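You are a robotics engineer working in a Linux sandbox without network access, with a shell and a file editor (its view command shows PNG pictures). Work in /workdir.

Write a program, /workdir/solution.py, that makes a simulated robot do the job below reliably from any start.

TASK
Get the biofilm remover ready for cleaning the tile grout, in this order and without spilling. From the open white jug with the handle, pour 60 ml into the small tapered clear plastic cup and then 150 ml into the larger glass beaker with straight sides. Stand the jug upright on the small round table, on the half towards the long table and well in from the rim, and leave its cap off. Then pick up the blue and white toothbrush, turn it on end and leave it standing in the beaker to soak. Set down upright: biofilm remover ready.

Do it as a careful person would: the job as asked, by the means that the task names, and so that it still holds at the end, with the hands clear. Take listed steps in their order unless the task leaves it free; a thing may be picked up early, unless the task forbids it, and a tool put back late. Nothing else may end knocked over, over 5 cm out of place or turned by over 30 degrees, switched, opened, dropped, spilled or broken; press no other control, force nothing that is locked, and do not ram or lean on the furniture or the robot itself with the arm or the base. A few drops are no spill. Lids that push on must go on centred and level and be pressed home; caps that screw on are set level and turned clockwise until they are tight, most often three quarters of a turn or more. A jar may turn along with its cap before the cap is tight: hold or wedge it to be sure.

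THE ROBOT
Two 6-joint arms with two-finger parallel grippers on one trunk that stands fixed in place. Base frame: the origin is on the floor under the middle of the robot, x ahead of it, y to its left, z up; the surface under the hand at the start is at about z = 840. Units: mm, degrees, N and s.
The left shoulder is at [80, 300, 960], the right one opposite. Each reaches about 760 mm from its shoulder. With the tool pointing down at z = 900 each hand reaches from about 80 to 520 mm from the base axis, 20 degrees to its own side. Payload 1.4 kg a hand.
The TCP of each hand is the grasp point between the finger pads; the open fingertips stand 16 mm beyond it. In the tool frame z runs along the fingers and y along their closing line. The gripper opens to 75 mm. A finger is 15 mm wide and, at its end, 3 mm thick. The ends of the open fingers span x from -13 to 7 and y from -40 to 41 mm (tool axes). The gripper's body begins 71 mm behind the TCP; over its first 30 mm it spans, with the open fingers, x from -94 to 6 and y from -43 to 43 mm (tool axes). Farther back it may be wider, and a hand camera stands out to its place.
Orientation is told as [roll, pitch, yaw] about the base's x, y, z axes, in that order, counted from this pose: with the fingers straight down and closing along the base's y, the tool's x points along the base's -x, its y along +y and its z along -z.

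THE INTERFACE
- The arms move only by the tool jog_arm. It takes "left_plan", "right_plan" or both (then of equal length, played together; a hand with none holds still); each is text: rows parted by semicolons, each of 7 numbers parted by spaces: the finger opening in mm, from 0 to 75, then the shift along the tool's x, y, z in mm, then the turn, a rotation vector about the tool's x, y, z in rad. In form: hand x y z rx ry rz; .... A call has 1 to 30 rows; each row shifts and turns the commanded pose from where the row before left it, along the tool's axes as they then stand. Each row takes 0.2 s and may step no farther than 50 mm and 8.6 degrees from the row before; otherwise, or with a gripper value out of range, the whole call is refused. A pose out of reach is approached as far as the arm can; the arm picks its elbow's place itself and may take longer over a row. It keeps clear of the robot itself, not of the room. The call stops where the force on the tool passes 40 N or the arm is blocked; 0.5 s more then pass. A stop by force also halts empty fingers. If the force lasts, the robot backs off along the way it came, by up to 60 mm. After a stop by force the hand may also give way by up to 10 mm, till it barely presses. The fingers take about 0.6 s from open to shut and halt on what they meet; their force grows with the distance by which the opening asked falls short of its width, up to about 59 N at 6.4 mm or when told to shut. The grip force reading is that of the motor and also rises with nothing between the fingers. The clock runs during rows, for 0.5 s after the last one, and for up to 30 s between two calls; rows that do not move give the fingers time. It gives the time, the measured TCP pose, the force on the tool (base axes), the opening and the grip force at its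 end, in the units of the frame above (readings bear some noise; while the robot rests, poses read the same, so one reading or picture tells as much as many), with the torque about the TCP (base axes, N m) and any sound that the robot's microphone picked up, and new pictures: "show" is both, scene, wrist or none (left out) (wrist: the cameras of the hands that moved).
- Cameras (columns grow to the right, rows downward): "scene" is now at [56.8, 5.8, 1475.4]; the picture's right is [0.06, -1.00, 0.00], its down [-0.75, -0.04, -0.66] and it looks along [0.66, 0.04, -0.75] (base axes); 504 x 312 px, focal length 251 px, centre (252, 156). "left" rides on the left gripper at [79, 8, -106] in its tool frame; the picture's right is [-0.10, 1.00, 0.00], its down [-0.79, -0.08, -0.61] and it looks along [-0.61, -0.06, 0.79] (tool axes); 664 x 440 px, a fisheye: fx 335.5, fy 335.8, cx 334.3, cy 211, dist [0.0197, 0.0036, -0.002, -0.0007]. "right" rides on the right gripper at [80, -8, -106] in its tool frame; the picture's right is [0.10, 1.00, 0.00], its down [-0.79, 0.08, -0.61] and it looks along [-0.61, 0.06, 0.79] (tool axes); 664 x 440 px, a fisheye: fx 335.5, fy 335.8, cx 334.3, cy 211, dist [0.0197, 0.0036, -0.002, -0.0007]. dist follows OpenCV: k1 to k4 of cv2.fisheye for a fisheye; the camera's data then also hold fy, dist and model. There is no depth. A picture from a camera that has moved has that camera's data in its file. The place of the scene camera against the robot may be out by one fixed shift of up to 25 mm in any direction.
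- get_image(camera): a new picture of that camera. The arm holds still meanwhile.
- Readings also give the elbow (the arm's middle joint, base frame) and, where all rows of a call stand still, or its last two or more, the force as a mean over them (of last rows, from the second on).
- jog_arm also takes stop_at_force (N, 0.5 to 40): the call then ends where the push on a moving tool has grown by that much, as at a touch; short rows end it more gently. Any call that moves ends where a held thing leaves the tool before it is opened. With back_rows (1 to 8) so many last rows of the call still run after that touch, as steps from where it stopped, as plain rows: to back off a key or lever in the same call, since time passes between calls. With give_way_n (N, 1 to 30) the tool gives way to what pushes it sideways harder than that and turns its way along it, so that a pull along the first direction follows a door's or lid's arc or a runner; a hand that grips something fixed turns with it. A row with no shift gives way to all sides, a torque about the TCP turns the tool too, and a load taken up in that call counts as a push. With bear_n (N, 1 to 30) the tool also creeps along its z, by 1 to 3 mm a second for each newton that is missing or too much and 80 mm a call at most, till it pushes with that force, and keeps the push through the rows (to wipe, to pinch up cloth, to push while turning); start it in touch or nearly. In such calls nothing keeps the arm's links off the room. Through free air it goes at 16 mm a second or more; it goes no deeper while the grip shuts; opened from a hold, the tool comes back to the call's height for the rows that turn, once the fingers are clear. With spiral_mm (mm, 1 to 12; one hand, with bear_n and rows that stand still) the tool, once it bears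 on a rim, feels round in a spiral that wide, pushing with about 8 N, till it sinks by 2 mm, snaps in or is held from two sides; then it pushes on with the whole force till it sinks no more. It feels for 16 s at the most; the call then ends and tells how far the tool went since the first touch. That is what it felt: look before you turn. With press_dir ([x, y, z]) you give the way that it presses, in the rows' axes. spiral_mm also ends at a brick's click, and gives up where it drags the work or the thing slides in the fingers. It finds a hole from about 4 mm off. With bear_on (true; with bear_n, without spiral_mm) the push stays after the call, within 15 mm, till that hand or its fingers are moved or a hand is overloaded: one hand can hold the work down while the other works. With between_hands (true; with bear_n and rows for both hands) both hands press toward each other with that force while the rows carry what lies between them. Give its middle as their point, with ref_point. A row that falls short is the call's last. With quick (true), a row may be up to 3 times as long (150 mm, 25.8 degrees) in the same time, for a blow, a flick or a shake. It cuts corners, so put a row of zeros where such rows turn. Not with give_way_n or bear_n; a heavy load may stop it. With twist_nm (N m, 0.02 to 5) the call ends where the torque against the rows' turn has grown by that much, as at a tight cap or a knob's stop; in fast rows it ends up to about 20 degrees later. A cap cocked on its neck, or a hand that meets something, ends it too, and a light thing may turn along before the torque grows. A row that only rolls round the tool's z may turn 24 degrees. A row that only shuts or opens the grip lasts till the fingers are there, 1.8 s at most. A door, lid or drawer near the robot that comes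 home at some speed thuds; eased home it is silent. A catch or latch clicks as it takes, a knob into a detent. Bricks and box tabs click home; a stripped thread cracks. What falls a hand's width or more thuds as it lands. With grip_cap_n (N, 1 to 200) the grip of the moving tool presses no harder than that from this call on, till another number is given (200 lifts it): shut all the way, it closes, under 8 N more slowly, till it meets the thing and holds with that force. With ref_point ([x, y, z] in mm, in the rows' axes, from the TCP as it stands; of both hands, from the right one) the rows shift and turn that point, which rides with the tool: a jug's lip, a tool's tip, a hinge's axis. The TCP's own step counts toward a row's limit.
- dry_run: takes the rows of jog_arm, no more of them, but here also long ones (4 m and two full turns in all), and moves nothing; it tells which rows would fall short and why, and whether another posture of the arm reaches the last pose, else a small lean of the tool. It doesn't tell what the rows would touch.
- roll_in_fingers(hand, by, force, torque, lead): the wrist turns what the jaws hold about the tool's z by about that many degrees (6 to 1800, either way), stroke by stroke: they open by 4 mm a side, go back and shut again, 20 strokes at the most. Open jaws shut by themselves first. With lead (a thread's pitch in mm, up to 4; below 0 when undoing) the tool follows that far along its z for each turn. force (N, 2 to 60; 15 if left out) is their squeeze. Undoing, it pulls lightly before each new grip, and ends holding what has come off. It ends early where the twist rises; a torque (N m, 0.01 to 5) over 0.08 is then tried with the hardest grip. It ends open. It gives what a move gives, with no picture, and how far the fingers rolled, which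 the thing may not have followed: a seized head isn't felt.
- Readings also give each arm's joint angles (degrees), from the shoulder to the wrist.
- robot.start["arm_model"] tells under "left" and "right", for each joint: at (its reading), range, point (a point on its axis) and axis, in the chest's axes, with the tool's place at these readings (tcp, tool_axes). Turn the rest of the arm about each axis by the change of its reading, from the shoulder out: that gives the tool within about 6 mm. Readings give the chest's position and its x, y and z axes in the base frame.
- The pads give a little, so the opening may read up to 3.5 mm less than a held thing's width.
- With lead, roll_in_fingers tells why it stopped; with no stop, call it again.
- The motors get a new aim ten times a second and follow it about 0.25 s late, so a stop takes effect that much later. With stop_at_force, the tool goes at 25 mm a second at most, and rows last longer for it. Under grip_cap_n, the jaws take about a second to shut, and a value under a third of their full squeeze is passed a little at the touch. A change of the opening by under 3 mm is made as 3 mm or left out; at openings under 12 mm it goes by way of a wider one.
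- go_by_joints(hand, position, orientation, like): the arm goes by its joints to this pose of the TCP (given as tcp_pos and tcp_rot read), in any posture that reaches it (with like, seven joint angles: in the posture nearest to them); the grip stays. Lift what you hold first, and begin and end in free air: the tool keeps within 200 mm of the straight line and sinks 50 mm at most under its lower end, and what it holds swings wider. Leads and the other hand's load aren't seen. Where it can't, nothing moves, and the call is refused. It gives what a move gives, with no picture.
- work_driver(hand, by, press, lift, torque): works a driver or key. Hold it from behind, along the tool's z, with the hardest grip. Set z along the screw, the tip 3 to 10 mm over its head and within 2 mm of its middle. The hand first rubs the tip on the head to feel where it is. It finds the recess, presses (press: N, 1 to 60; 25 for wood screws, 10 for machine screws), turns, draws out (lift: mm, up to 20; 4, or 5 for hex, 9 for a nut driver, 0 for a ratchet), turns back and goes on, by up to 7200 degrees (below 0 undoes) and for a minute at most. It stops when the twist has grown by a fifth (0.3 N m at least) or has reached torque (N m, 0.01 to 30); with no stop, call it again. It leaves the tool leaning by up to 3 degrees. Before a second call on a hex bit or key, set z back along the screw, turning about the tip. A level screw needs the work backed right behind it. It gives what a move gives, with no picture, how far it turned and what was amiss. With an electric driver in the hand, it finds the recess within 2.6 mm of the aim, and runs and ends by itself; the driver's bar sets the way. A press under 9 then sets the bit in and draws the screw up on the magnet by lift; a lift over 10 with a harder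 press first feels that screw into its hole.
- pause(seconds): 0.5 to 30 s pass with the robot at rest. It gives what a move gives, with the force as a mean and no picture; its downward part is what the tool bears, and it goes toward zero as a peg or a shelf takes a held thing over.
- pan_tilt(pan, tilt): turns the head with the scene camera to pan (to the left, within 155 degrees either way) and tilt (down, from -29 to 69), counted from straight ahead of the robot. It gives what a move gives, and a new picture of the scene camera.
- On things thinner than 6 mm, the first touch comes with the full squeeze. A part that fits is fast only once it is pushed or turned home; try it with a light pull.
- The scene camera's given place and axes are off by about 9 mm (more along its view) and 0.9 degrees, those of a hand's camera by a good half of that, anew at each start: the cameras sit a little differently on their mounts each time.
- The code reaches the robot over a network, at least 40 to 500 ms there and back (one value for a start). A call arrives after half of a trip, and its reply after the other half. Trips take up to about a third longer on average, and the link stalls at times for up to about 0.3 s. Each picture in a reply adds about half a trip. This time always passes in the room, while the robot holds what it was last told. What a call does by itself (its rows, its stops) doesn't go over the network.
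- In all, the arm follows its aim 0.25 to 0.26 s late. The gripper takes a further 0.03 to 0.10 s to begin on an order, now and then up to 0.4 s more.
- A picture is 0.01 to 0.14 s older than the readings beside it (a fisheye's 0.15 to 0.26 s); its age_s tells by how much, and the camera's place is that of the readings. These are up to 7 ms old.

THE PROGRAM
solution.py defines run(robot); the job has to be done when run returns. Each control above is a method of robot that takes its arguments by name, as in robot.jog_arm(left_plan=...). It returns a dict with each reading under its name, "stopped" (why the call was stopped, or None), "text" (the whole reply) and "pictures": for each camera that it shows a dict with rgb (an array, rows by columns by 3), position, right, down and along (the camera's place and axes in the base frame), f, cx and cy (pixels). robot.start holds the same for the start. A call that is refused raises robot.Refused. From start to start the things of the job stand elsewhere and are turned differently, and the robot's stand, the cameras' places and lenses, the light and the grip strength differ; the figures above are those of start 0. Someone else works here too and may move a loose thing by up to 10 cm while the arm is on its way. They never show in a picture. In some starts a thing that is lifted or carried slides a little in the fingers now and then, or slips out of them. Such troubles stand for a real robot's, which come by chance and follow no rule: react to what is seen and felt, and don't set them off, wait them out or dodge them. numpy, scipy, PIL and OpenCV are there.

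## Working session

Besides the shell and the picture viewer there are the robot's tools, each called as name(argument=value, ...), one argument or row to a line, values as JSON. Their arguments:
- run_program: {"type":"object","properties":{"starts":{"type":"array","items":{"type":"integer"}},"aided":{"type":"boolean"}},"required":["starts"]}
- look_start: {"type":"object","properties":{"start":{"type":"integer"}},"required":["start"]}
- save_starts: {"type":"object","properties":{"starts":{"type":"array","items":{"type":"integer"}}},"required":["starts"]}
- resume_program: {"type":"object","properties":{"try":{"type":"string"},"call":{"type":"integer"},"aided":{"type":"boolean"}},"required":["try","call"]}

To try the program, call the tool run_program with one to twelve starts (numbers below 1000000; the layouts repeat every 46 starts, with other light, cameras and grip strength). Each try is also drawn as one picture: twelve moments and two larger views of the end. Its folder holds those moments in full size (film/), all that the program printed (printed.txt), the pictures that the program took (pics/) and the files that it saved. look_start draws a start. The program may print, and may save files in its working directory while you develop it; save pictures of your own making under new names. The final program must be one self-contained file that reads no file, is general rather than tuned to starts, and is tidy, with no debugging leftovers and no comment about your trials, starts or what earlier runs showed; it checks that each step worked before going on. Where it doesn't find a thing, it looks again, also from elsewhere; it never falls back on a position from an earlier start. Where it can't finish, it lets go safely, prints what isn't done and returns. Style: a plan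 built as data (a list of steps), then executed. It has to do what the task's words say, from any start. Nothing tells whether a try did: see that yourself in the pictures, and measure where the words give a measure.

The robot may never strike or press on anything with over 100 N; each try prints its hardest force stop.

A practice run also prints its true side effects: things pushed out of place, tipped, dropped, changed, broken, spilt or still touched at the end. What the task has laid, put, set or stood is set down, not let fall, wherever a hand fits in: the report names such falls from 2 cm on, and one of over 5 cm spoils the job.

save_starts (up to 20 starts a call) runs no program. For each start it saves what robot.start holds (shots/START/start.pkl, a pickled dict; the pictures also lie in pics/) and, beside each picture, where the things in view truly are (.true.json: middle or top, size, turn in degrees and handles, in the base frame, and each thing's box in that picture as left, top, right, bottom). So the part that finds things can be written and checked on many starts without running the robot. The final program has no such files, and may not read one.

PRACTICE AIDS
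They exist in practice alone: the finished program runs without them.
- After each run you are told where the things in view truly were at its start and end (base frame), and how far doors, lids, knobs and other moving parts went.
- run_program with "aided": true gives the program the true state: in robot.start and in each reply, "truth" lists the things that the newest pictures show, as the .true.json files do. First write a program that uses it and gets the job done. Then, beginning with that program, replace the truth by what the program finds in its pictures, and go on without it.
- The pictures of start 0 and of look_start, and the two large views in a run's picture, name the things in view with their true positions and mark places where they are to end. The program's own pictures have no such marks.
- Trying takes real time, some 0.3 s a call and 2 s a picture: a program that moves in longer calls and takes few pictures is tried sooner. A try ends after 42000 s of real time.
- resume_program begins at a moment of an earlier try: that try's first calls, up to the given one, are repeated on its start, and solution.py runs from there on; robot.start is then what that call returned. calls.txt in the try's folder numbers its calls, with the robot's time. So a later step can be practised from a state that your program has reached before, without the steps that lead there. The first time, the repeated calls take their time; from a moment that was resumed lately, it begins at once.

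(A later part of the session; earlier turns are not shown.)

run_program(
  starts=[200,204,208,212,216,220,224,228,232,236,240,244],
  aided=false,
)

```text
start 200: the program ran to its end; ended at 356 s after 225 calls; force stops 0; side effects: none; picture: runs/033_start200/film.png
truly, at the start (base frame, mm): biofilm remover jug middle [610.0, -250.0, 938.0], turned 40.0 degrees; dosing cup middle [692.0, -120.0, 874.0], turned -140.0 degrees; lab beaker middle [621.0, -39.0, 887.0], turned 135.0 degrees; toothbrush middle [544.0, -166.0, 848.0], turned 49.0 degrees; jug cap middle [594.0, -368.0, 851.0], turned 135.0 degrees; measuring jug middle [403.0, 544.0, 912.0], turned 155.0 degrees; stirring rod middle [665.0, 325.0, 843.0], turned 143.0 degrees; meter hood middle [625.0, 568.0, 904.0], turned to -0.0 degrees (shut 0.0, open 105.0); pail handle middle [756.0, -342.0, 912.0], turned to -0.0 degrees (shut 0.0, open 251.0); turbidity meter middle [658.0, 601.0, 858.0], turned 135.0 degrees; tablet pail middle [823.0, -275.0, 930.0], turned 135.0 degrees; pail lid middle [823.0, -275.0, 1015.0], turned 135.0 degrees
truly, at the end (base frame, mm): biofilm remover jug middle [635.0, -226.0, 938.0], turned -125.0 degrees; dosing cup middle [692.0, -120.0, 874.0], turned -140.0 degrees; lab beaker middle [621.0, -39.0, 887.0], turned 135.0 degrees; toothbrush middle [629.0, -20.0, 931.0], turned -122.0 degrees; measuring jug middle [403.0, 544.0, 912.0], turned 155.0 degrees; meter hood middle [625.0, 568.0, 904.0], turned to -0.0 degrees (shut 0.0, open 105.0); jug cap middle [594.0, -368.0, 851.0], turned 135.0 degrees; stirring rod middle [665.0, 325.0, 843.0], turned 143.0 degrees
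truly, parts that move: meter hood turns from 0 (shut) to 105 (open) degrees: -0 at the start, -0 to -0 on the way, -0 at the end; pail handle turns from 0 (shut) to 251 (open) degrees: -0 at the start, -0 to -0 on the way, -0 at the end

start 204: the program ran to its end; ended at 311 s after 202 calls; force stops 0; side effects: none; picture: runs/033_start204/film.png
truly, at the start (base frame, mm): biofilm remover jug middle [559.0, -130.0, 938.0], turned -150.0 degrees; dosing cup middle [730.0, -52.0, 874.0], turned -168.0 degrees; lab beaker middle [621.0, 32.0, 887.0], turned 135.0 degrees; round table end top [730.0, -158.0, 840.0], turned 135.0 degrees; toothbrush middle [516.0, -49.0, 848.0], turned -135.0 degrees; jug cap middle [594.0, -297.0, 851.0], turned 135.0 degrees; stirring rod middle [665.0, 396.0, 843.0], turned 143.0 degrees; measuring jug middle [403.0, 615.0, 912.0], turned 155.0 degrees; pail handle middle [756.0, -271.0, 912.0], turned to -0.0 degrees (shut 0.0, open 251.0); meter hood middle [625.0, 639.0, 904.0], turned to -0.0 degrees (shut 0.0, open 105.0); tablet pail middle [823.0, -204.0, 930.0], turned 135.0 degrees
truly, at the end (base frame, mm): biofilm remover jug middle [642.0, -96.0, 938.0], turned 149.0 degrees; dosing cup middle [730.0, -52.0, 874.0], turned -168.0 degrees; lab beaker middle [621.0, 32.0, 887.0], turned 135.0 degrees; round table end top [730.0, -158.0, 840.0], turned 135.0 degrees; toothbrush middle [635.0, 46.0, 931.0], turned -138.0 degrees; measuring jug middle [403.0, 615.0, 912.0], turned 155.0 degrees; stirring rod middle [665.0, 396.0, 843.0], turned 143.0 degrees; meter hood middle [625.0, 639.0, 904.0], turned to -0.0 degrees (shut 0.0, open 105.0)
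truly, parts that move: pail handle turns from 0 (shut) to 251 (open) degrees: -0 at the start, -0 to -0 on the way, -0 at the end; meter hood turns from 0 (shut) to 105 (open) degrees: -0 at the start, -0 to -0 on the way, -0 at the end

start 208: the program ran to its end; ended at 515 s after 297 calls; force stops 0; side effects: none; picture: runs/033_start208/film.png
truly, at the start (base frame, mm): biofilm remover jug middle [542.0, -172.0, 938.0], turned 119.0 degrees; dosing cup middle [699.0, -61.0, 874.0], turned 130.0 degrees; lab beaker middle [621.0, 32.0, 887.0], turned 135.0 degrees; round table end top [730.0, -158.0, 840.0], turned 135.0 degrees; toothbrush middle [516.0, -49.0, 848.0], turned -135.0 degrees; jug cap middle [594.0, -297.0, 851.0], turned 135.0 degrees; stirring rod middle [665.0, 396.0, 843.0], turned 143.0 degrees; measuring jug middle [403.0, 615.0, 912.0], turned 155.0 degrees; pail handle middle [756.0, -271.0, 912.0], turned to -0.0 degrees (shut 0.0, open 251.0); meter hood middle [625.0, 639.0, 904.0], turned to -0.0 degrees (shut 0.0, open 105.0); tablet pail middle [823.0, -204.0, 930.0], turned 135.0 degrees
truly, at the end (base frame, mm): biofilm remover jug middle [644.0, -126.0, 938.0], turned 157.0 degrees; dosing cup middle [699.0, -61.0, 874.0], turned 130.0 degrees; lab beaker middle [621.0, 32.0, 887.0], turned 135.0 degrees; round table end top [730.0, -158.0, 840.0], turned 135.0 degrees; toothbrush middle [634.0, 48.0, 931.0], turned -126.0 degrees; measuring jug middle [403.0, 615.0, 912.0], turned 155.0 degrees; stirring rod middle [665.0, 396.0, 843.0], turned 143.0 degrees; meter hood middle [625.0, 639.0, 904.0], turned to -0.0 degrees (shut 0.0, open 105.0); jug cap middle [594.0, -297.0, 851.0],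 turned 135.0 degrees
truly, parts that move: pail handle turns from 0 (shut) to 251 (open) degrees: -0 at the start, -0 to -0 on the way, -0 at the end; meter hood turns from 0 (shut) to 105 (open) degrees: -0 at the start, -0 to -0 on the way, -0 at the end

start 212: the program ran to its end; ended at 429 s after 236 calls; force stops 0; side effects: none; picture: runs/033_start212/film.png
truly, at the start (base frame, mm): biofilm remover jug middle [585.0, -136.0, 938.0], turned -73.0 degrees; dosing cup middle [706.0, -93.0, 874.0], turned 121.0 degrees; lab beaker middle [621.0, 32.0, 887.0], turned 135.0 degrees; round table end top [730.0, -158.0, 840.0], turned 135.0 degrees; toothbrush middle [516.0, -49.0, 848.0], turned -135.0 degrees; jug cap middle [594.0, -297.0, 851.0], turned 135.0 degrees; stirring rod middle [665.0, 396.0, 843.0], turned 143.0 degrees; measuring jug middle [403.0, 615.0, 912.0], turned 155.0 degrees; pail handle middle [756.0, -271.0, 912.0], turned to -0.0 degrees (shut 0.0, open 251.0); meter hood middle [625.0, 639.0, 904.0], turned to -0.0 degrees (shut 0.0, open 105.0); tablet pail middle [823.0, -204.0, 930.0], turned 135.0 degrees
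truly, at the end (base frame, mm): biofilm remover jug middle [594.0, -94.0, 938.0], turned -113.0 degrees; dosing cup middle [706.0, -93.0, 874.0], turned 121.0 degrees; lab beaker middle [621.0, 32.0, 887.0], turned 135.0 degrees; round table end top [730.0, -158.0, 840.0], turned 135.0 degrees; toothbrush middle [639.0, 37.0, 931.0], turned -164.0 degrees; measuring jug middle [403.0, 615.0, 912.0], turned 155.0 degrees; stirring rod middle [665.0, 396.0, 843.0], turned 143.0 degrees; meter hood middle [625.0, 639.0, 904.0], turned to -0.0 degrees (shut 0.0, open 105.0)
truly, parts that move: pail handle turns from 0 (shut) to 251 (open) degrees: -0 at the start, -0 to -0 on the way, -0 at the end; meter hood turns from 0 (shut) to 105 (open) degrees: -0 at the start, -0 to -0 on the way, -0 at the end

start 216: the program ran to its end; ended at 316 s after 208 calls; force stops 0; side effects: none; picture: runs/033_start216/film.png
truly, at the start (base frame, mm): biofilm remover jug middle [600.0, -187.0, 938.0], turned -168.0 degrees; dosing cup middle [768.0, -86.0, 874.0], turned 64.0 degrees; lab beaker middle [656.0, -4.0, 887.0], turned 135.0 degrees; round table end top [766.0, -193.0, 840.0], turned 135.0 degrees; toothbrush middle [552.0, -85.0, 848.0], turned -135.0 degrees; jug cap middle [629.0, -332.0, 851.0], turned 135.0 degrees; measuring jug middle [438.0, 580.0, 912.0], turned 155.0 degrees; stirring rod middle [700.0, 361.0, 843.0], turned 143.0 degrees; pail handle middle [792.0, -307.0, 912.0], turned to -0.0 degrees (shut 0.0, open 251.0); meter hood middle [660.0, 603.0, 904.0], turned to -0.0 degrees (shut 0.0, open 105.0)
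truly, at the end (base frame, mm): biofilm remover jug middle [652.0, -143.0, 938.0], turned -158.0 degrees; dosing cup middle [768.0, -86.0, 874.0], turned 64.0 degrees; lab beaker middle [656.0, -4.0, 887.0], turned 135.0 degrees; round table end top [766.0, -193.0, 840.0], turned 135.0 degrees; toothbrush middle [670.0, 12.0, 931.0], turned -139.0 degrees; measuring jug middle [438.0, 580.0, 912.0], turned 155.0 degrees; meter hood middle [660.0, 603.0, 904.0], turned to -0.0 degrees (shut 0.0, open 105.0); stirring rod middle [700.0, 361.0, 843.0], turned 143.0 degrees
truly, parts that move: pail handle turns from 0 (shut) to 251 (open) degrees: -0 at the start, -0 to 10 on the way, -0 at the end; meter hood turns from 0 (shut) to 105 (open) degrees: -0 at the start, -0 to -0 on the way, -0 at the end

start 220: the program ran to its end; ended at 347 s after 237 calls; force stops 0; side effects: none; picture: runs/033_start220/film.png
truly, at the start (base frame, mm): biofilm remover jug middle [638.0, -173.0, 938.0], turned -46.0 degrees; dosing cup middle [774.0, -18.0, 874.0], turned -34.0 degrees; lab beaker middle [656.0, -4.0, 887.0], turned 135.0 degrees; round table end top [766.0, -193.0, 840.0], turned 135.0 degrees; toothbrush middle [530.0, -128.0, 848.0], turned 38.0 degrees; jug cap middle [629.0, -332.0, 851.0], turned 135.0 degrees; measuring jug middle [438.0, 580.0, 912.0], turned 155.0 degrees; stirring rod middle [700.0, 361.0, 843.0], turned 143.0 degrees; pail handle middle [792.0, -307.0, 912.0], turned to -0.0 degrees (shut 0.0, open 251.0); meter hood middle [660.0, 603.0, 904.0], turned to -0.0 degrees (shut 0.0, open 105.0)
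truly, at the end (base frame, mm): biofilm remover jug middle [670.0, -144.0, 938.0], turned -159.0 degrees; dosing cup middle [774.0, -18.0, 874.0], turned -34.0 degrees; lab beaker middle [656.0, -4.0, 887.0], turned 135.0 degrees; round table end top [766.0, -193.0, 840.0], turned 135.0 degrees; toothbrush middle [670.0, 12.0, 931.0], turned -137.0 degrees; measuring jug middle [438.0, 580.0, 912.0], turned 155.0 degrees; meter hood middle [660.0, 603.0, 904.0], turned to -0.0 degrees (shut 0.0, open 105.0); stirring rod middle [700.0, 361.0, 843.0], turned 143.0 degrees
truly, parts that move: pail handle turns from 0 (shut) to 251 (open) degrees: -0 at the start, -0 to -0 on the way, -0 at the end; meter hood turns from 0 (shut) to 105 (open) degrees: -0 at the start, -0 to -0 on the way, -0 at the end

start 224: the program ran to its end; ended at 371 s after 235 calls; force stops 0; side effects: none; picture: runs/033_start224/film.png
truly, at the start (base frame, mm): biofilm remover jug middle [544.0, -80.0, 938.0], turned -125.0 degrees; dosing cup middle [686.0, 10.0, 874.0], turned 153.0 degrees; lab beaker middle [621.0, 102.0, 887.0], turned 135.0 degrees; round table end top [730.0, -87.0, 840.0], turned 135.0 degrees; toothbrush middle [516.0, 21.0, 848.0], turned -135.0 degrees; jug cap middle [594.0, -226.0, 851.0], turned 135.0 degrees; stirring rod middle [665.0, 467.0, 843.0], turned 143.0 degrees; pail handle middle [756.0, -201.0, 912.0], turned to -0.0 degrees (shut 0.0, open 251.0); measuring jug middle [403.0, 686.0, 912.0], turned 155.0 degrees
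truly, at the end (base frame, mm): biofilm remover jug middle [628.0, -53.0, 938.0], turned 149.0 degrees; dosing cup middle [686.0, 10.0, 874.0], turned 153.0 degrees; lab beaker middle [621.0, 102.0, 887.0], turned 135.0 degrees; round table end top [730.0, -87.0, 840.0], turned 135.0 degrees; toothbrush middle [637.0, 113.0, 928.0], turned -153.0 degrees; stirring rod middle [665.0, 467.0, 843.0], turned 143.0 degrees
truly, parts that move: pail handle turns from 0 (shut) to 251 (open) degrees: -0 at the start, -0 to -0 on the way, -0 at the end

start 228: the program ran to its end; ended at 340 s after 254 calls; force stops 0; side effects: none; picture: runs/033_start228/film.png
truly, at the start (base frame, mm): biofilm remover jug middle [595.0, -148.0, 938.0], turned 18.0 degrees; dosing cup middle [740.0, 20.0, 874.0], turned -112.0 degrees; lab beaker middle [621.0, 32.0, 887.0], turned 135.0 degrees; round table end top [730.0, -158.0, 840.0], turned 135.0 degrees; toothbrush middle [516.0, -49.0, 848.0], turned -135.0 degrees; jug cap middle [594.0, -297.0, 851.0], turned 135.0 degrees; stirring rod middle [665.0, 396.0, 843.0], turned 143.0 degrees; measuring jug middle [403.0, 615.0, 912.0], turned 155.0 degrees; pail handle middle [756.0, -271.0, 912.0], turned to -0.0 degrees (shut 0.0, open 251.0); meter hood middle [625.0, 639.0, 904.0], turned to -0.0 degrees (shut 0.0, open 105.0); tablet pail middle [823.0, -204.0, 930.0], turned 135.0 degrees
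truly, at the end (base frame, mm): biofilm remover jug middle [639.0, -117.0, 938.0], turned -163.0 degrees; dosing cup middle [740.0, 20.0, 874.0], turned -112.0 degrees; lab beaker middle [621.0, 32.0, 887.0], turned 135.0 degrees; round table end top [730.0, -158.0, 840.0], turned 135.0 degrees; toothbrush middle [622.0, 53.0, 931.0], turned -96.0 degrees; measuring jug middle [403.0, 615.0, 912.0], turned 155.0 degrees; stirring rod middle [665.0, 396.0, 843.0], turned 143.0 degrees; meter hood middle [625.0, 639.0, 904.0], turned to -0.0 degrees (shut 0.0, open 105.0); jug cap middle [594.0, -297.0, 851.0], turned 135.0 degrees
truly, parts that move: pail handle turns from 0 (shut) to 251 (open) degrees: -0 at the start, -0 to 21.4 on the way, -0 at the end; meter hood turns from 0 (shut) to 105 (open) degrees: -0 at the start, -0 to -0 on the way, -0 at the end

start 232: the program ran to its end; ended at 358 s after 254 calls; force stops 0; side effects: none; picture: runs/033_start232/film.png
truly, at the start (base frame, mm): biofilm remover jug middle [595.0, -163.0, 938.0], turned 3.0 degrees; dosing cup middle [783.0, -58.0, 874.0], turned 149.0 degrees; lab beaker middle [656.0, -4.0, 887.0], turned 135.0 degrees; round table end top [766.0, -193.0, 840.0], turned 135.0 degrees; toothbrush middle [552.0, -85.0, 848.0], turned -135.0 degrees; jug cap middle [629.0, -332.0, 851.0], turned 135.0 degrees; measuring jug middle [438.0, 580.0, 912.0], turned 155.0 degrees; stirring rod middle [700.0, 361.0, 843.0], turned 143.0 degrees; pail handle middle [792.0, -307.0, 912.0], turned to -0.0 degrees (shut 0.0, open 251.0); meter hood middle [660.0, 603.0, 904.0], turned to -0.0 degrees (shut 0.0, open 105.0)
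truly, at the end (base frame, mm): biofilm remover jug middle [670.0, -149.0, 938.0], turned -176.0 degrees; dosing cup middle [783.0, -58.0, 874.0], turned 149.0 degrees; lab beaker middle [699.0, -51.0, 887.0], turned 137.0 degrees; round table end top [766.0, -193.0, 840.0], turned 135.0 degrees; toothbrush middle [712.0, -36.0, 931.0], turned -141.0 degrees; measuring jug middle [438.0, 580.0, 912.0], turned 155.0 degrees; meter hood middle [660.0, 603.0, 904.0], turned to -0.0 degrees (shut 0.0, open 105.0); stirring rod middle [700.0, 361.0, 843.0], turned 143.0 degrees
truly, parts that move: pail handle turns from 0 (shut) to 251 (open) degrees: -0 at the start, -0 to 11.5 on the way, -0 at the end; meter hood turns from 0 (shut) to 105 (open) degrees: -0 at the start, -0 to -0 on the way, -0 at the end

start 236: the program ran to its end; ended at 300 s after 204 calls; force stops 0; side effects: none; picture: runs/033_start236/film.png
truly, at the start (base frame, mm): biofilm remover jug middle [695.0, -138.0, 938.0], turned -141.0 degrees; dosing cup middle [785.0, -49.0, 874.0], turned 57.0 degrees; lab beaker middle [656.0, -4.0, 887.0], turned 135.0 degrees; toothbrush middle [552.0, -85.0, 848.0], turned -135.0 degrees; jug cap middle [629.0, -332.0, 851.0], turned 135.0 degrees; measuring jug middle [438.0, 580.0, 912.0], turned 155.0 degrees; stirring rod middle [700.0, 361.0, 843.0], turned 143.0 degrees; pail handle middle [792.0, -307.0, 912.0], turned to -0.0 degrees (shut 0.0, open 251.0); meter hood middle [660.0, 603.0, 904.0], turned to -0.0 degrees (shut 0.0, open 105.0)
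truly, at the end (base frame, mm): biofilm remover jug middle [675.0, -142.0, 938.0], turned -167.0 degrees; dosing cup middle [785.0, -49.0, 874.0], turned 57.0 degrees; lab beaker middle [656.0, -4.0, 887.0], turned 135.0 degrees; round table end top [766.0, -193.0, 840.0], turned 135.0 degrees; toothbrush middle [670.0, 11.0, 931.0], turned -142.0 degrees; stirring rod middle [700.0, 361.0, 843.0], turned 143.0 degrees; meter hood middle [660.0, 603.0, 904.0], turned to -0.0 degrees (shut 0.0, open 105.0)
truly, parts that move: pail handle turns from 0 (shut) to 251 (open) degrees: -0 at the start, -0 to 30.9 on the way, -0 at the end; meter hood turns from 0 (shut) to 105 (open) degrees: -0 at the start, -0 to -0 on the way, -0 at the end

start 240: the program ran to its end; ended at 363 s after 238 calls; force stops 0; side effects: none; picture: runs/033_start240/film.png
truly, at the start (base frame, mm): biofilm remover jug middle [572.0, -86.0, 938.0], turned 133.0 degrees; dosing cup middle [629.0, -14.0, 874.0], turned -54.0 degrees; lab beaker middle [621.0, 102.0, 887.0], turned 135.0 degrees; toothbrush middle [516.0, 21.0, 848.0], turned -135.0 degrees; jug cap middle [594.0, -226.0, 851.0], turned 135.0 degrees; stirring rod middle [665.0, 467.0, 843.0], turned 143.0 degrees; pail handle middle [756.0, -201.0, 912.0], turned to -0.0 degrees (shut 0.0, open 251.0)
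truly, at the end (base frame, mm): biofilm remover jug middle [629.0, -100.0, 938.0], turned 180.0 degrees; dosing cup middle [629.0, -14.0, 874.0], turned -54.0 degrees; lab beaker middle [621.0, 102.0, 887.0], turned 135.0 degrees; round table end top [730.0, -87.0, 840.0], turned 135.0 degrees; toothbrush middle [634.0, 119.0, 931.0], turned -132.0 degrees; stirring rod middle [665.0, 467.0, 843.0], turned 143.0 degrees
truly, parts that move: pail handle turns from 0 (shut) to 251 (open) degrees: -0 at the start, -0 to -0 on the way, -0 at the end

start 244: the program ran to its end; ended at 383 s after 259 calls; force stops 0; side effects: none; picture: runs/033_start244/film.png
truly, at the start (base frame, mm): biofilm remover jug middle [650.0, -182.0, 938.0], turned -95.0 degrees; dosing cup middle [760.0, -80.0, 874.0], turned 64.0 degrees; lab beaker middle [656.0, -4.0, 887.0], turned 135.0 degrees; round table end top [766.0, -193.0, 840.0], turned 135.0 degrees; toothbrush middle [552.0, -85.0, 848.0], turned -135.0 degrees; jug cap middle [629.0, -332.0, 851.0], turned 135.0 degrees; measuring jug middle [438.0, 580.0, 912.0], turned 155.0 degrees; stirring rod middle [700.0, 361.0, 843.0], turned 143.0 degrees; pail handle middle [792.0, -307.0, 912.0], turned to -0.0 degrees (shut 0.0, open 251.0); meter hood middle [660.0, 603.0, 904.0], turned to -0.0 degrees (shut 0.0, open 105.0)
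truly, at the end (base frame, mm): biofilm remover jug middle [675.0, -139.0, 938.0], turned 141.0 degrees; dosing cup middle [760.0, -80.0, 874.0], turned 63.0 degrees; lab beaker middle [656.0, -4.0, 887.0], turned 135.0 degrees; round table end top [766.0, -193.0, 840.0], turned 135.0 degrees; toothbrush middle [670.0, 11.0, 931.0], turned -141.0 degrees; measuring jug middle [438.0, 580.0, 912.0], turned 155.0 degrees; meter hood middle [660.0, 603.0, 904.0], turned to -0.0 degrees (shut 0.0, open 105.0)
truly, parts that move: pail handle turns from 0 (shut) to 251 (open) degrees: -0 at the start, -0 to 19.9 on the way, -0 at the end; meter hood turns from 0 (shut) to 105 (open) degrees: -0 at the start, -0 to -0 on the way, -0 at the end
```

```bash
cd /workdir; for d in runs/033_*; do echo "$d: $(grep -h 'Biofilm\|Stopped' $d/log.txt | cut -c1-90) | $(grep -h '## \(TROUBLE\|DROPPED\|EXC\)\|MISSED\|GONE\|REFUSED\|STOPPED' $d/log.txt | sed -E 's/ +//; s/@[0-9]+//; s/cpu.*//; s/.*STOPPED stopped/STOP/' | cut -c1-60 | tr '\n' ';')"; done; cat dev/t_amounts.py
```

```text
runs/033_start200: Biofilm remover ready: about 71 ml in the cup, 147 ml in the beaker. @5854 | 
runs/033_start204: Biofilm remover ready: about 67 ml in the cup, 154 ml in the beaker. @5438 | 
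runs/033_start208: Biofilm remover ready: about 58 ml in the cup, 150 ml in the beaker. @7368 | 58 REFUSED go_by_joints it found no way there; nothing moved;59 REFUSED go_by_joints it found no way there; nothing moved;60 REFUSED go_by_joints it found no way there; nothing moved;62 REFUSED go_by_joints it found no way there; nothing moved;##TROUBLE the jug met something on its way ;
runs/033_start212: Biofilm remover ready: about 69 ml in the cup, 151 ml in the beaker. @6085 | 
runs/033_start216: Biofilm remover ready: about 56 ml in the cup, 149 ml in the beaker. @6148 | 
runs/033_start220: Biofilm remover ready: about 57 ml in the cup, 143 ml in the beaker. @5435 | 
runs/033_start224: Biofilm remover ready: about 63 ml in the cup, 149 ml in the beaker. @5836 | STOP in row 4 (right hand): the held thing left the tool; th;##DROPPED ;
runs/033_start228: Biofilm remover ready: about 61 ml in the cup, 150 ml in the beaker. @6154 | 
runs/033_start232: Biofilm remover ready: about 62 ml in the cup, 151 ml in the beaker. @6338 | . misses beaker ## MISSED ;
runs/033_start236: Biofilm remover ready: about 57 ml in the cup, 153 ml in the beaker. @5814 | 
runs/033_start240: Biofilm remover ready: about 65 ml in the cup, 152 ml in the beaker. @5596 | STOP in row 5 (right hand): the held thing left the tool; th;##DROPPED ;
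runs/033_start244: Biofilm remover ready: about 86 ml in the cup, 147 ml in the beaker. @6374 | STOP in row 1 (right hand): the held thing left the tool; th;##DROPPED ;
exec(open('/workdir/dev/gd.py').read())
import sys
rows={'cup':[],'beaker':[]}
for d in sorted(glob.glob(f'/workdir/runs/{sys.argv[1]}_start*')):
    d=os.path.basename(d)
    for o in doses(d):
        r,v=o['reads'][-1]; ves=o['vessel']
        pose,sc=locate([o['zero'][0]],ves,o['pose'],np.array([0,0,40.]),5,1.0); o['pose']=pose
        im=vcrop(o,v,330,True); cv2.putText(im,'%s %.0f'%(d.split('start')[1],r['dose']['poured']),(3,16),0,.55,(255,255,255),2); rows[o['name']].append(im)
for n,L in rows.items():
    while len(L)%6: L.append(L[0]*0)
    cv2.imwrite(f'/workdir/dev/g_{n}.png',np.vstack([np.hstack(L[k:k+6]) for k in range(0,len(L),6)]))
```

```bash
cd /workdir; cat dev/gd.py; python3 dev/t_amounts.py 033; for s in 244 200 212 204; do echo == $s; sed -n '/## pour (.cup/,/## pour (.beaker/p' runs/033_start$s/log.txt | grep "PLAN\|READ\|TIP\|WATCH" | sed -E 's/.*## //; s/cpu.*//' ; done
```

```text
exec(open('/workdir/dev/rec.py').read())
def doses(d):
    """(name, gauge, zero views, [(rec, view)]) for each dose of a run"""
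    R=REC(d); out=[]; zs=[]
    for r in R:
        if 'pic' not in r: continue
        if r['stack'][-2]=='__init__':
            if len(zs)==3: zs=[]
            zs.append(RV(d,r['n'],R)[0])
            if len(zs)==3: out.append(dict(run=d,zero=zs,reads=[],places=r['places']))
        elif 'dose' in r: out[-1]['reads'].append((r,RV(d,r['n'],R)[0])); out[-1]['name']=r['dose']['name']
    for o in out:
        if 'name' in o:
            o['pose']=o['places'][o['name']]; o['vessel']=THINGS[o['name']]
    return [o for o in out if 'name' in o]
def vcrop(o,v,size=200,marks=False,gain=1.0):
    ves=o['vessel']; c=v.project(place(o['pose'],[0,0,ves.height*.55])); h=int(np.linalg.norm(v.project(place(o['pose'],[0,0,ves.height]))-v.project(o['pose'][0]))*.85)
    im=np.clip(v.rgb[:,:,::-1]*gain,0,255).astype(np.uint8); sc=size/(2*h)
    M=np.array([[-sc,0,size*.4+sc*c[0]],[0,-sc,size/2+sc*c[1]]]); im=cv2.warpAffine(im,M,(int(size*.8),size),flags=cv2.INTER_CUBIC)
    if marks:
        for ml in ((30,60,90) if o['name']=='cup' else (50,100,150,200)):
            z=np.interp(ml,ves.volume(np.arange(90.)),np.arange(90.))
            for p in v.project(place(o['pose'],ring(ves.inner(z),z,count=24))): cv2.circle(im,tuple((M@np.r_[p,1]).round().astype(int)),1,(0,255,255) if ml in(60,150) else (255,255,0),-1)
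    return im
def old_doses(d):
    R=REC(d); out=[]
    for name in ('cup','beaker'):
        L=[r for r in R if 'pic' in r and r['pic'].endswith('left.png') and r.get('tag') and r['tag'][0]==name and r['tag'][1] not in(42,'after')]
        if len(L)<4: continue
        v0,r=RV(d,L[0]['n'],R); pose,sc=locate(v0,THINGS[name],r['places'][name],np.array([0,0,40.]),10,1.5)
        if sc>.25: out.append(dict(run=d,name=name,zero=[v0],pose=pose,vessel=THINGS[name],reads=[(r,RV(d,r['n'],R)[0]) for r in L[1:]]))
    return out
def all_doses():
    p='/tmp/doses.pkl'
    runs=[os.path.basename(x) for x in sorted(glob.glob('/workdir/runs/0*')) if os.path.basename(x)[:3]=='024' or os.path.basename(x)[:3]>='026']
    for d in runs:
        for o in (old_doses(d) if d<'025' else doses(d)): yield o
== 244
WATCH cup az 120 dist 334 high 122 
PLAN cup side 65 heading 5 lip z 102 onset 67.2 grip [-13.6  -0.2 124.3] 
TIP 61.4 got 61.8 trip 0.21 
READ t 108.54 tilt 61.8 best 0 (1.13) poured 0.0 [0 0] stream 0.0 onset 67.1 k 1.14 
TIP 65.8 got 65.9 trip 0.21 
READ t 109.92 tilt 65.9 best 0 (1.14) poured 0.0 [0 0] stream 0.0 onset 67.6 k 1.13 
TIP 69.4 got 69.6 trip 0.21 
READ t 111.22 tilt 69.6 best 88 (1.35) poured 4.7 [1 15] stream 15.5 onset 65.5 k 1.18 
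READ t 111.64 tilt 69.6 best 7 (0.69) poured 7.5 [4 12] stream 10.1 onset 66.1 k 1.10 
TIP 70.5 got 70.4 trip 0.21 
READ t 112.84 tilt 70.4 best 25 (0.49) poured 23.9 [18 27] stream 14.6 onset 65.8 k 1.11 
READ t 113.24 tilt 70.4 best 28 (0.85) poured 28.9 [26 32] stream 13.0 onset 65.7 k 1.11 
READ t 113.61 tilt 70.4 best 31 (0.81) poured 32.4 [29 35] stream 11.5 onset 65.8 k 1.10 
READ t 113.98 tilt 70.4 best 31 (0.82) poured 34.4 [31 39] stream 10.1 onset 65.9 k 1.10 
READ t 114.36 tilt 70.4 best 31 (0.62) poured 35.4 [32 40] stream 8.8 onset 66.1 k 1.09 
READ t 114.74 tilt 70.4 best 35 (0.76) poured 37.1 [34 40] stream 7.9 onset 66.2 k 1.09 
READ t 115.16 tilt 70.4 best 35 (0.92) poured 39.5 [36 43] stream 7.3 onset 66.2 k 1.10 
READ t 115.54 tilt 70.4 best 37 (1.10) poured 42.1 [38 46] stream 6.8 onset 66.2 k 1.10 
READ t 115.92 tilt 70.4 best 37 (0.98) poured 44.2 [40 49] stream 6.3 onset 66.2 k 1.10 
READ t 116.29 tilt 70.4 best 37 (0.86) poured 45.8 [41 51] stream 5.9 onset 66.3 k 1.12 
READ t 116.68 tilt 70.4 best 39 (1.00) poured 46.3 [41 52] stream 5.4 onset 66.4 k 1.12 
READ t 117.07 tilt 70.4 best 37 (0.79) poured 45.5 [40 53] stream 4.8 onset 66.5 k 1.15 
READ t 117.44 tilt 70.4 best 35 (0.73) poured 43.3 [39 51] stream 4.3 onset 66.7 k 1.18 
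READ t 117.85 tilt 70.4 best 37 (0.95) poured 43.6 [39 52] stream 4.0 onset 66.8 k 1.18 
READ t 118.22 tilt 70.4 best 39 (1.01) poured 43.7 [40 53] stream 3.7 onset 66.8 k 1.18 
READ t 118.60 tilt 70.4 best 35 (0.81) poured 42.7 [39 52] stream 3.5 onset 66.9 k 1.18 
TIP 71.4 got 71.2 trip 0.21 
READ t 117.83 tilt 71.2 best 37 (0.73) poured 39.9 [37 45] stream 6.9 onset 67.1 k 1.15 
READ t 118.23 tilt 71.2 best 58 (1.02) poured 42.3 [39 56] stream 6.5 onset 67.0 k 1.11 
READ t 118.62 tilt 71.2 best 41 (0.93) poured 43.4 [41 57] stream 5.9 onset 67.1 k 1.08 
READ t 119.01 tilt 71.2 best 66 (1.22) poured 57.7 [44 65] stream 6.0 onset 66.8 k 1.09 
TIP 61.2 got 61.0 trip 0.21 
READ t 120.50 tilt 61.0 best 41 (1.10) poured 50.5 [45 68] stream 0.0 onset 66.9 k 1.08 
READ t 121.26 tilt 61.0 best 41 (1.05) poured 48.8 [44 68] stream 0.0 onset 66.9 k 1.06 
READ t 121.97 tilt 61.0 best 41 (1.13) poured 48.2 [44 69] stream 0.0 onset 67.0 k 1.06 
TIP 65.0 got 64.6 trip 0.21 
READ t 122.93 tilt 64.6 best 41 (1.02) poured 47.1 [43 68] stream 0.0 onset 67.1 k 1.06 
TIP 68.6 got 68.8 trip 0.21 
READ t 124.34 tilt 68.8 best 40 (0.99) poured 45.2 [42 51] stream 0.0 onset 67.2 k 1.06 
TIP 71.8 got 72.1 trip 0.21 
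READ t 125.75 tilt 72.1 best 82 (1.20) poured 68.6 [45 77] stream 10.1 onset 66.7 k 1.09 
TIP 62.1 got 62.1 trip 0.21 
READ t 127.59 tilt 62.1 best 90 (1.17) poured 83.0 [74 88] stream 0.0 onset 66.4 k 1.11 
READ t 128.37 tilt 62.1 best 93 (1.20) poured 84.2 [78 89] stream 0.0 onset 66.4 k 1.11 
READ t 129.02 tilt 62.1 best 92 (1.15) poured 85.9 [79 91] stream 0.0 onset 66.3 k 1.12 
== 200
WATCH cup az 124 dist 264 high 134 
PLAN cup side 75 heading 9 lip z 94 onset 71.0 grip [-12.8   2.7 112.1] 
TIP 66.1 got 65.5 trip 0.25 
READ t 136.36 tilt 65.5 best 0 (1.16) poured 0.0 [0 0] stream 0.0 onset 70.9 k 1.14 
TIP 69.5 got 69.5 trip 0.25 
READ t 137.84 tilt 69.5 best 0 (1.17) poured 0.0 [0 0] stream 0.0 onset 71.4 k 1.13 
TIP 73.2 got 73.4 trip 0.25 
READ t 139.24 tilt 73.4 best 4 (0.86) poured 2.9 [1 7] stream 10.5 onset 70.0 k 1.12 
READ t 139.70 tilt 73.4 best 3 (0.82) poured 3.9 [2 9] stream 5.1 onset 70.9 k 1.07 
TIP 75.1 got 75.4 trip 0.25 
READ t 140.85 tilt 75.4 best 20 (0.85) poured 18.1 [12 23] stream 17.7 onset 70.5 k 1.11 
READ t 141.31 tilt 75.4 best 71 (0.71) poured 26.6 [22 31] stream 16.1 onset 70.4 k 1.12 
READ t 141.76 tilt 75.4 best 72 (0.72) poured 31.9 [28 36] stream 13.7 onset 70.4 k 1.11 
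READ t 142.22 tilt 75.4 best 71 (0.66) poured 38.6 [34 50] stream 12.4 onset 70.3 k 1.12 
READ t 142.66 tilt 75.4 best 71 (0.67) poured 60.9 [40 79] stream 13.9 onset 69.8 k 1.18 
TIP 65.4 got 65.6 trip 0.25 
READ t 144.15 tilt 65.6 best 71 (0.64) poured 72.7 [59 81] stream 0.0 onset 69.6 k 1.20 
READ t 144.98 tilt 65.6 best 71 (0.66) poured 71.9 [69 75] stream 0.0 onset 69.6 k 1.18 
READ t 145.75 tilt 65.6 best 71 (0.65) poured 71.4 [69 74] stream 0.0 onset 69.5 k 1.15 
== 212
WATCH cup az 125 dist 362 high 218 
PLAN cup side 90 heading -21 lip z 94 onset 76.3 grip [-20.2   3.3 113.4] 
TIP 70.9 got 72.0 trip 0.44 
READ t 132.67 tilt 72.0 best 0 (1.14) poured 0.0 [0 0] stream 0.0 onset 76.3 k 1.14 
TIP 76.0 got 75.1 trip 0.44 
READ t 134.38 tilt 75.1 best 95 (1.12) poured 1.7 [0 5] stream 5.5 onset 72.7 k 1.20 
TIP 76.7 got 77.5 trip 0.44 
READ t 136.09 tilt 77.5 best 95 (1.44) poured 31.6 [8 52] stream 27.5 onset 71.7 k 1.42 
TIP 67.5 got 67.9 trip 0.44 
READ t 138.58 tilt 67.9 best 68 (1.11) poured 69.5 [60 81] stream 0.0 onset 71.2 k 1.46 
READ t 139.75 tilt 67.9 best 68 (1.15) poured 69.2 [64 76] stream 0.0 onset 71.2 k 1.43 
READ t 140.77 tilt 67.9 best 67 (1.11) poured 68.8 [64 74] stream 0.0 onset 71.2 k 1.43 
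== 204
WATCH cup az 119 dist 297 high 134 
PLAN cup side 65 heading 3 lip z 102 onset 67.2 grip [-17.6  -1.2 120.2] 
TIP 63.1 got 62.8 trip 0.28 
READ t 88.76 tilt 62.8 best 0 (1.30) poured 0.0 [0 0] stream 0.0 onset 67.2 k 1.14 
TIP 66.8 got 67.0 trip 0.28 
READ t 90.15 tilt 67.0 best 0 (1.31) poured 0.0 [0 0] stream 0.0 onset 68.0 k 1.12 
TIP 70.1 got 70.3 trip 0.28 
READ t 91.55 tilt 70.3 best 28 (1.19) poured 20.4 [5 30] stream 32.2 onset 64.5 k 1.28 
TIP 60.3 got 60.7 trip 0.28 
READ t 94.11 tilt 60.7 best 65 (1.20) poured 67.0 [35 83] stream 0.0 onset 64.1 k 1.34 
READ t 94.97 tilt 60.7 best 25 (0.99) poured 66.7 [28 81] stream 0.0 onset 64.1 k 1.32 
READ t 95.81 tilt 60.7 best 67 (1.24) poured 67.5 [28 80] stream 0.0 onset 64.0 k 1.33 
```

View /workdir/dev/g_cup.png

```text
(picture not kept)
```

```bash
cd /workdir; cat src/d_x_gauge.py
```

```text
# ---------------------------------------------------------------- watching a vessel fill

class Gauge:
    """Watches a vessel from a resting camera. Against the red table, liquid looks greyer than the empty vessel.

    The far wall loses a share of its redness, and a little besides, where it is seen through the liquid's surface;
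    likewise where it is seen through the liquid's side. DOUBT is for these four and for a change all over.
    """
    DOUBT, PATCHES = np.array([0.1, 0.01, 0.22, 0.03, 0.015]), 40

    def __init__(self, view, vessel, pose):
        self.vessel, self.pose, self.eye = vessel, pose, place(invert(pose), view.pose[0])
        near = np.array([towards(bearing(self.eye) + aside) for aside in np.linspace(-70, 70, 41)])
        high = np.arange(3.0, 25.0)[:, None, None]
        self.foot = place(pose, vessel.inner(high) * near + high * UP)
        self.floor = place(pose, np.vstack([ring(k / 10 * vessel.inner(0), vessel.floor, count=4 * k) for k in range(1, 9)]))
        self.stood = self.redness(view, self.foot)

    @staticmethod
    def redness(view, points):
        light = np.log(lookup(view.field('smooth'), view.project(points)) + 4)
        return light[..., 0] - light[..., 1:].mean(-1)

    def is_gone(self, view):
        """Whether the bare table shows where the vessel stood."""
        return np.percentile((self.redness(view, self.foot) - self.stood).mean(0), 75) > 0.12

    def zero(self, views, before, most):
        """Takes in pictures of the vessel while it holds `before` ml, to read up to `most` ml afterwards."""
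        vessel, self.before = self.vessel, before
        levels = np.arange(vessel.floor, vessel.height, 0.5)
        levels = levels[vessel.volume(levels) < most]
        self.volumes, high = vessel.volume(levels), np.arange(vessel.floor + 3, levels[-1] + 4, 0.75)[:, None, None]
        asides = np.degrees(np.arcsin(np.linspace(-0.85, 0.85, 35)))
        wall = vessel.inner(high) * np.array([towards(bearing(self.eye) + 180 + aside) for aside in asides]) + high * UP
        back = (self.eye - wall) / np.linalg.norm((self.eye - wall)[..., :2], axis=-1, keepdims=True)
        entry = wall[..., 2] - 2 * np.sum((wall * back)[..., :2], axis=-1) * back[..., 2]
        self.wall = place(self.pose, wall)
        self.empty, self.dry = (np.mean([self.redness(view, part) for view in views], 0) for part in (self.wall, self.floor))
        wet, deep = (np.clip((levels[:, None] - z.ravel()) / 3 + 0.5, 0, 1) for z in (wall[..., 2], entry))
        fresh, red = 1 - wet[np.searchsorted(self.volumes, before)], blur(self.empty, 1.0).ravel()
        terms = [zone * fresh * shade for zone in (wet - deep, deep) for shade in (red, 1.0)] + [np.ones_like(wet)]
        self.terms = np.stack(terms, 1).astype(np.float32)
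        self.gram = self.terms @ self.terms.transpose(0, 2, 1) / red.size

    def read(self, view):
        """How well each of the gauge's volumes suits a picture."""
        loss = np.maximum(median_filter(self.empty - self.redness(view, self.wall), (1, 7)), -0.03).ravel()
        floor, scatter = self.redness(view, self.floor).mean(), 0.04 ** 2
        grey = min(floor, 0.04)
        usual = np.array([0.88, -0.88 * grey, 0.6, 0.01 - 0.6 * grey, 0.0])
        for _ in range(2):
            hold = scatter / self.PATCHES / self.DOUBT ** 2
            moments = self.terms @ loss / loss.size + hold * usual
            shares = np.linalg.solve(self.gram + np.diag(hold), moments[..., None])[..., 0]
            misfit = np.mean(loss ** 2) + hold @ usual ** 2 - np.sum(shares * moments, axis=1)
            scatter = misfit.min() + 0.012 ** 2
        fit = np.exp(-self.PATCHES / 2 * (misfit - misfit.min()) / scatter)
        fit = 0.01 + gaussian_filter1d(fit, 2.0) + 0.5 * gaussian_filter1d(fit, 10.0)
        if self.before:
            return fit
        chance = 0.98 - 0.96 * np.exp(-self.volumes / 1.5)
        wet = self.dry.mean() - floor - np.median(loss[-len(loss) // 5:]) > 0.045
        return fit * (chance if wet else 1 - chance)


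class Flow:
    """What has run into a vessel: many guesses at the tilt where the jug begins to pour and at how freely it runs.

    The stream grows about with the square of the liquid that stands above the lip.
    """
    COUNT = 5000

    def __init__(self, onset, ml_a_degree, poured, when, tilt):
        noise = np.random.default_rng(0).standard_normal((4, self.COUNT))
        self.onset, self.ml_a_degree = onset + 3.0 * noise[0], ml_a_degree * np.exp(0.12 * noise[1])
        self.freeness, self.lag = 0.00114 * np.exp(0.35 * noise[2]), 0.25 * np.exp(0.4 * noise[3])
        self.poured, self.belief = np.full(self.COUNT, poured), np.zeros(self.COUNT)
        self.time, self.tilts = when, [(when, tilt)]

    @property
    def tilt(self):
        return self.tilts[-1][1]

    def tipped(self, when, tilt):
        """Notes a move of the jug by the time at which its call ended."""
        self.tilts += [(when - 0.5, self.tilt), (when - 0.2, tilt)]

    def likely(self, values, share=0.5):
        """The value that a share of the guesses, weighed by the readings, lies below."""
        order = np.argsort(values)
        weights = np.cumsum(np.exp(self.belief[order] - self.belief.max()))
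        return float(values[order[np.searchsorted(weights, share * weights[-1])]])

    def stream(self, tilt, poured):
        return self.freeness * np.maximum(self.ml_a_degree * (tilt - self.onset) - poured, 0) ** 2

    def volumes(self, when):
        poured, span = self.poured, np.maximum(when - self.time, 0) / 16
        for step in range(16):
            tilt = np.interp(self.time + (step + 0.5) * span - self.lag, *zip(*self.tilts))
            stream = self.stream(tilt, poured)
            poured = poured + span * stream / (1 + span * np.sqrt(self.freeness * stream))
        return poured

    def forecast(self, when):
        """The volume and the last stream, were the jug tipped back at a time."""
        poured = self.volumes(when + self.lag)
        return self.likely(poured), self.likely(self.stream(self.tilt, poured))

    def tilt_for(self, stream, when):
        """The tilt that gives about so many ml a second, and by no likely guess much more than twice that."""
        poured = self.volumes(when)
        return min(self.likely(self.onset + (poured + np.sqrt(times * stream / self.freeness)) / self.ml_a_degree, share)
                   for times, share in ((1.0, 0.4), (2.0, 0.06)))

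    def weigh(self, when, volumes, fit):
        """Takes in a reading of the gauge; older ones fade."""
        self.poured, self.time = self.volumes(when), when
        self.belief = 0.85 * self.belief + np.log(np.interp(self.poured, volumes, fit))
```

```bash
cd /workdir; cat dev/t_seq.py; python3 dev/t_seq.py 033_start244 cup; cp dev/g.png dev/g1.png; python3 dev/t_seq.py 033_start200 cup; cp dev/g.png dev/g2.png
```

```text
exec(open('/workdir/dev/gd.py').read())
import sys
def wide(o,v,size=250,gain=1.3):
    c=v.project(place(o['pose'],[0,0,55])); h=int(np.linalg.norm(v.project(place(o['pose'],[0,0,100]))-v.project(o['pose'][0]))*.95)
    im=np.clip(v.rgb[:,:,::-1]*gain,0,255).astype(np.uint8); sc=size/(2*h)
    M=np.array([[-sc,0,size*.4+sc*c[0]],[0,-sc,size/2+sc*c[1]]]); return cv2.warpAffine(im,M,(int(size*.8),size),flags=cv2.INTER_CUBIC)
d,name=sys.argv[1:3]; o=[o for o in doses(d) if o['name']==name][0]; L=[]
reads=o['reads'][int(sys.argv[3]) if len(sys.argv)>3 else 0:][:12]
for r,v in reads:
    im=wide(o,v,400); cv2.putText(im,'%.1f %.0f t%.1f'%(r['dose']['tilts'][-1][1],r['dose']['poured'],r['dose']['when']%100),(3,16),0,.55,(255,255,255),2); L.append(im)
while len(L)%6: L.append(L[0]*0)
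cv2.imwrite('/workdir/dev/g.png',np.vstack([np.hstack(L[k:k+6]) for k in range(0,len(L),6)]))
print(len(o['reads']))
33
12
```

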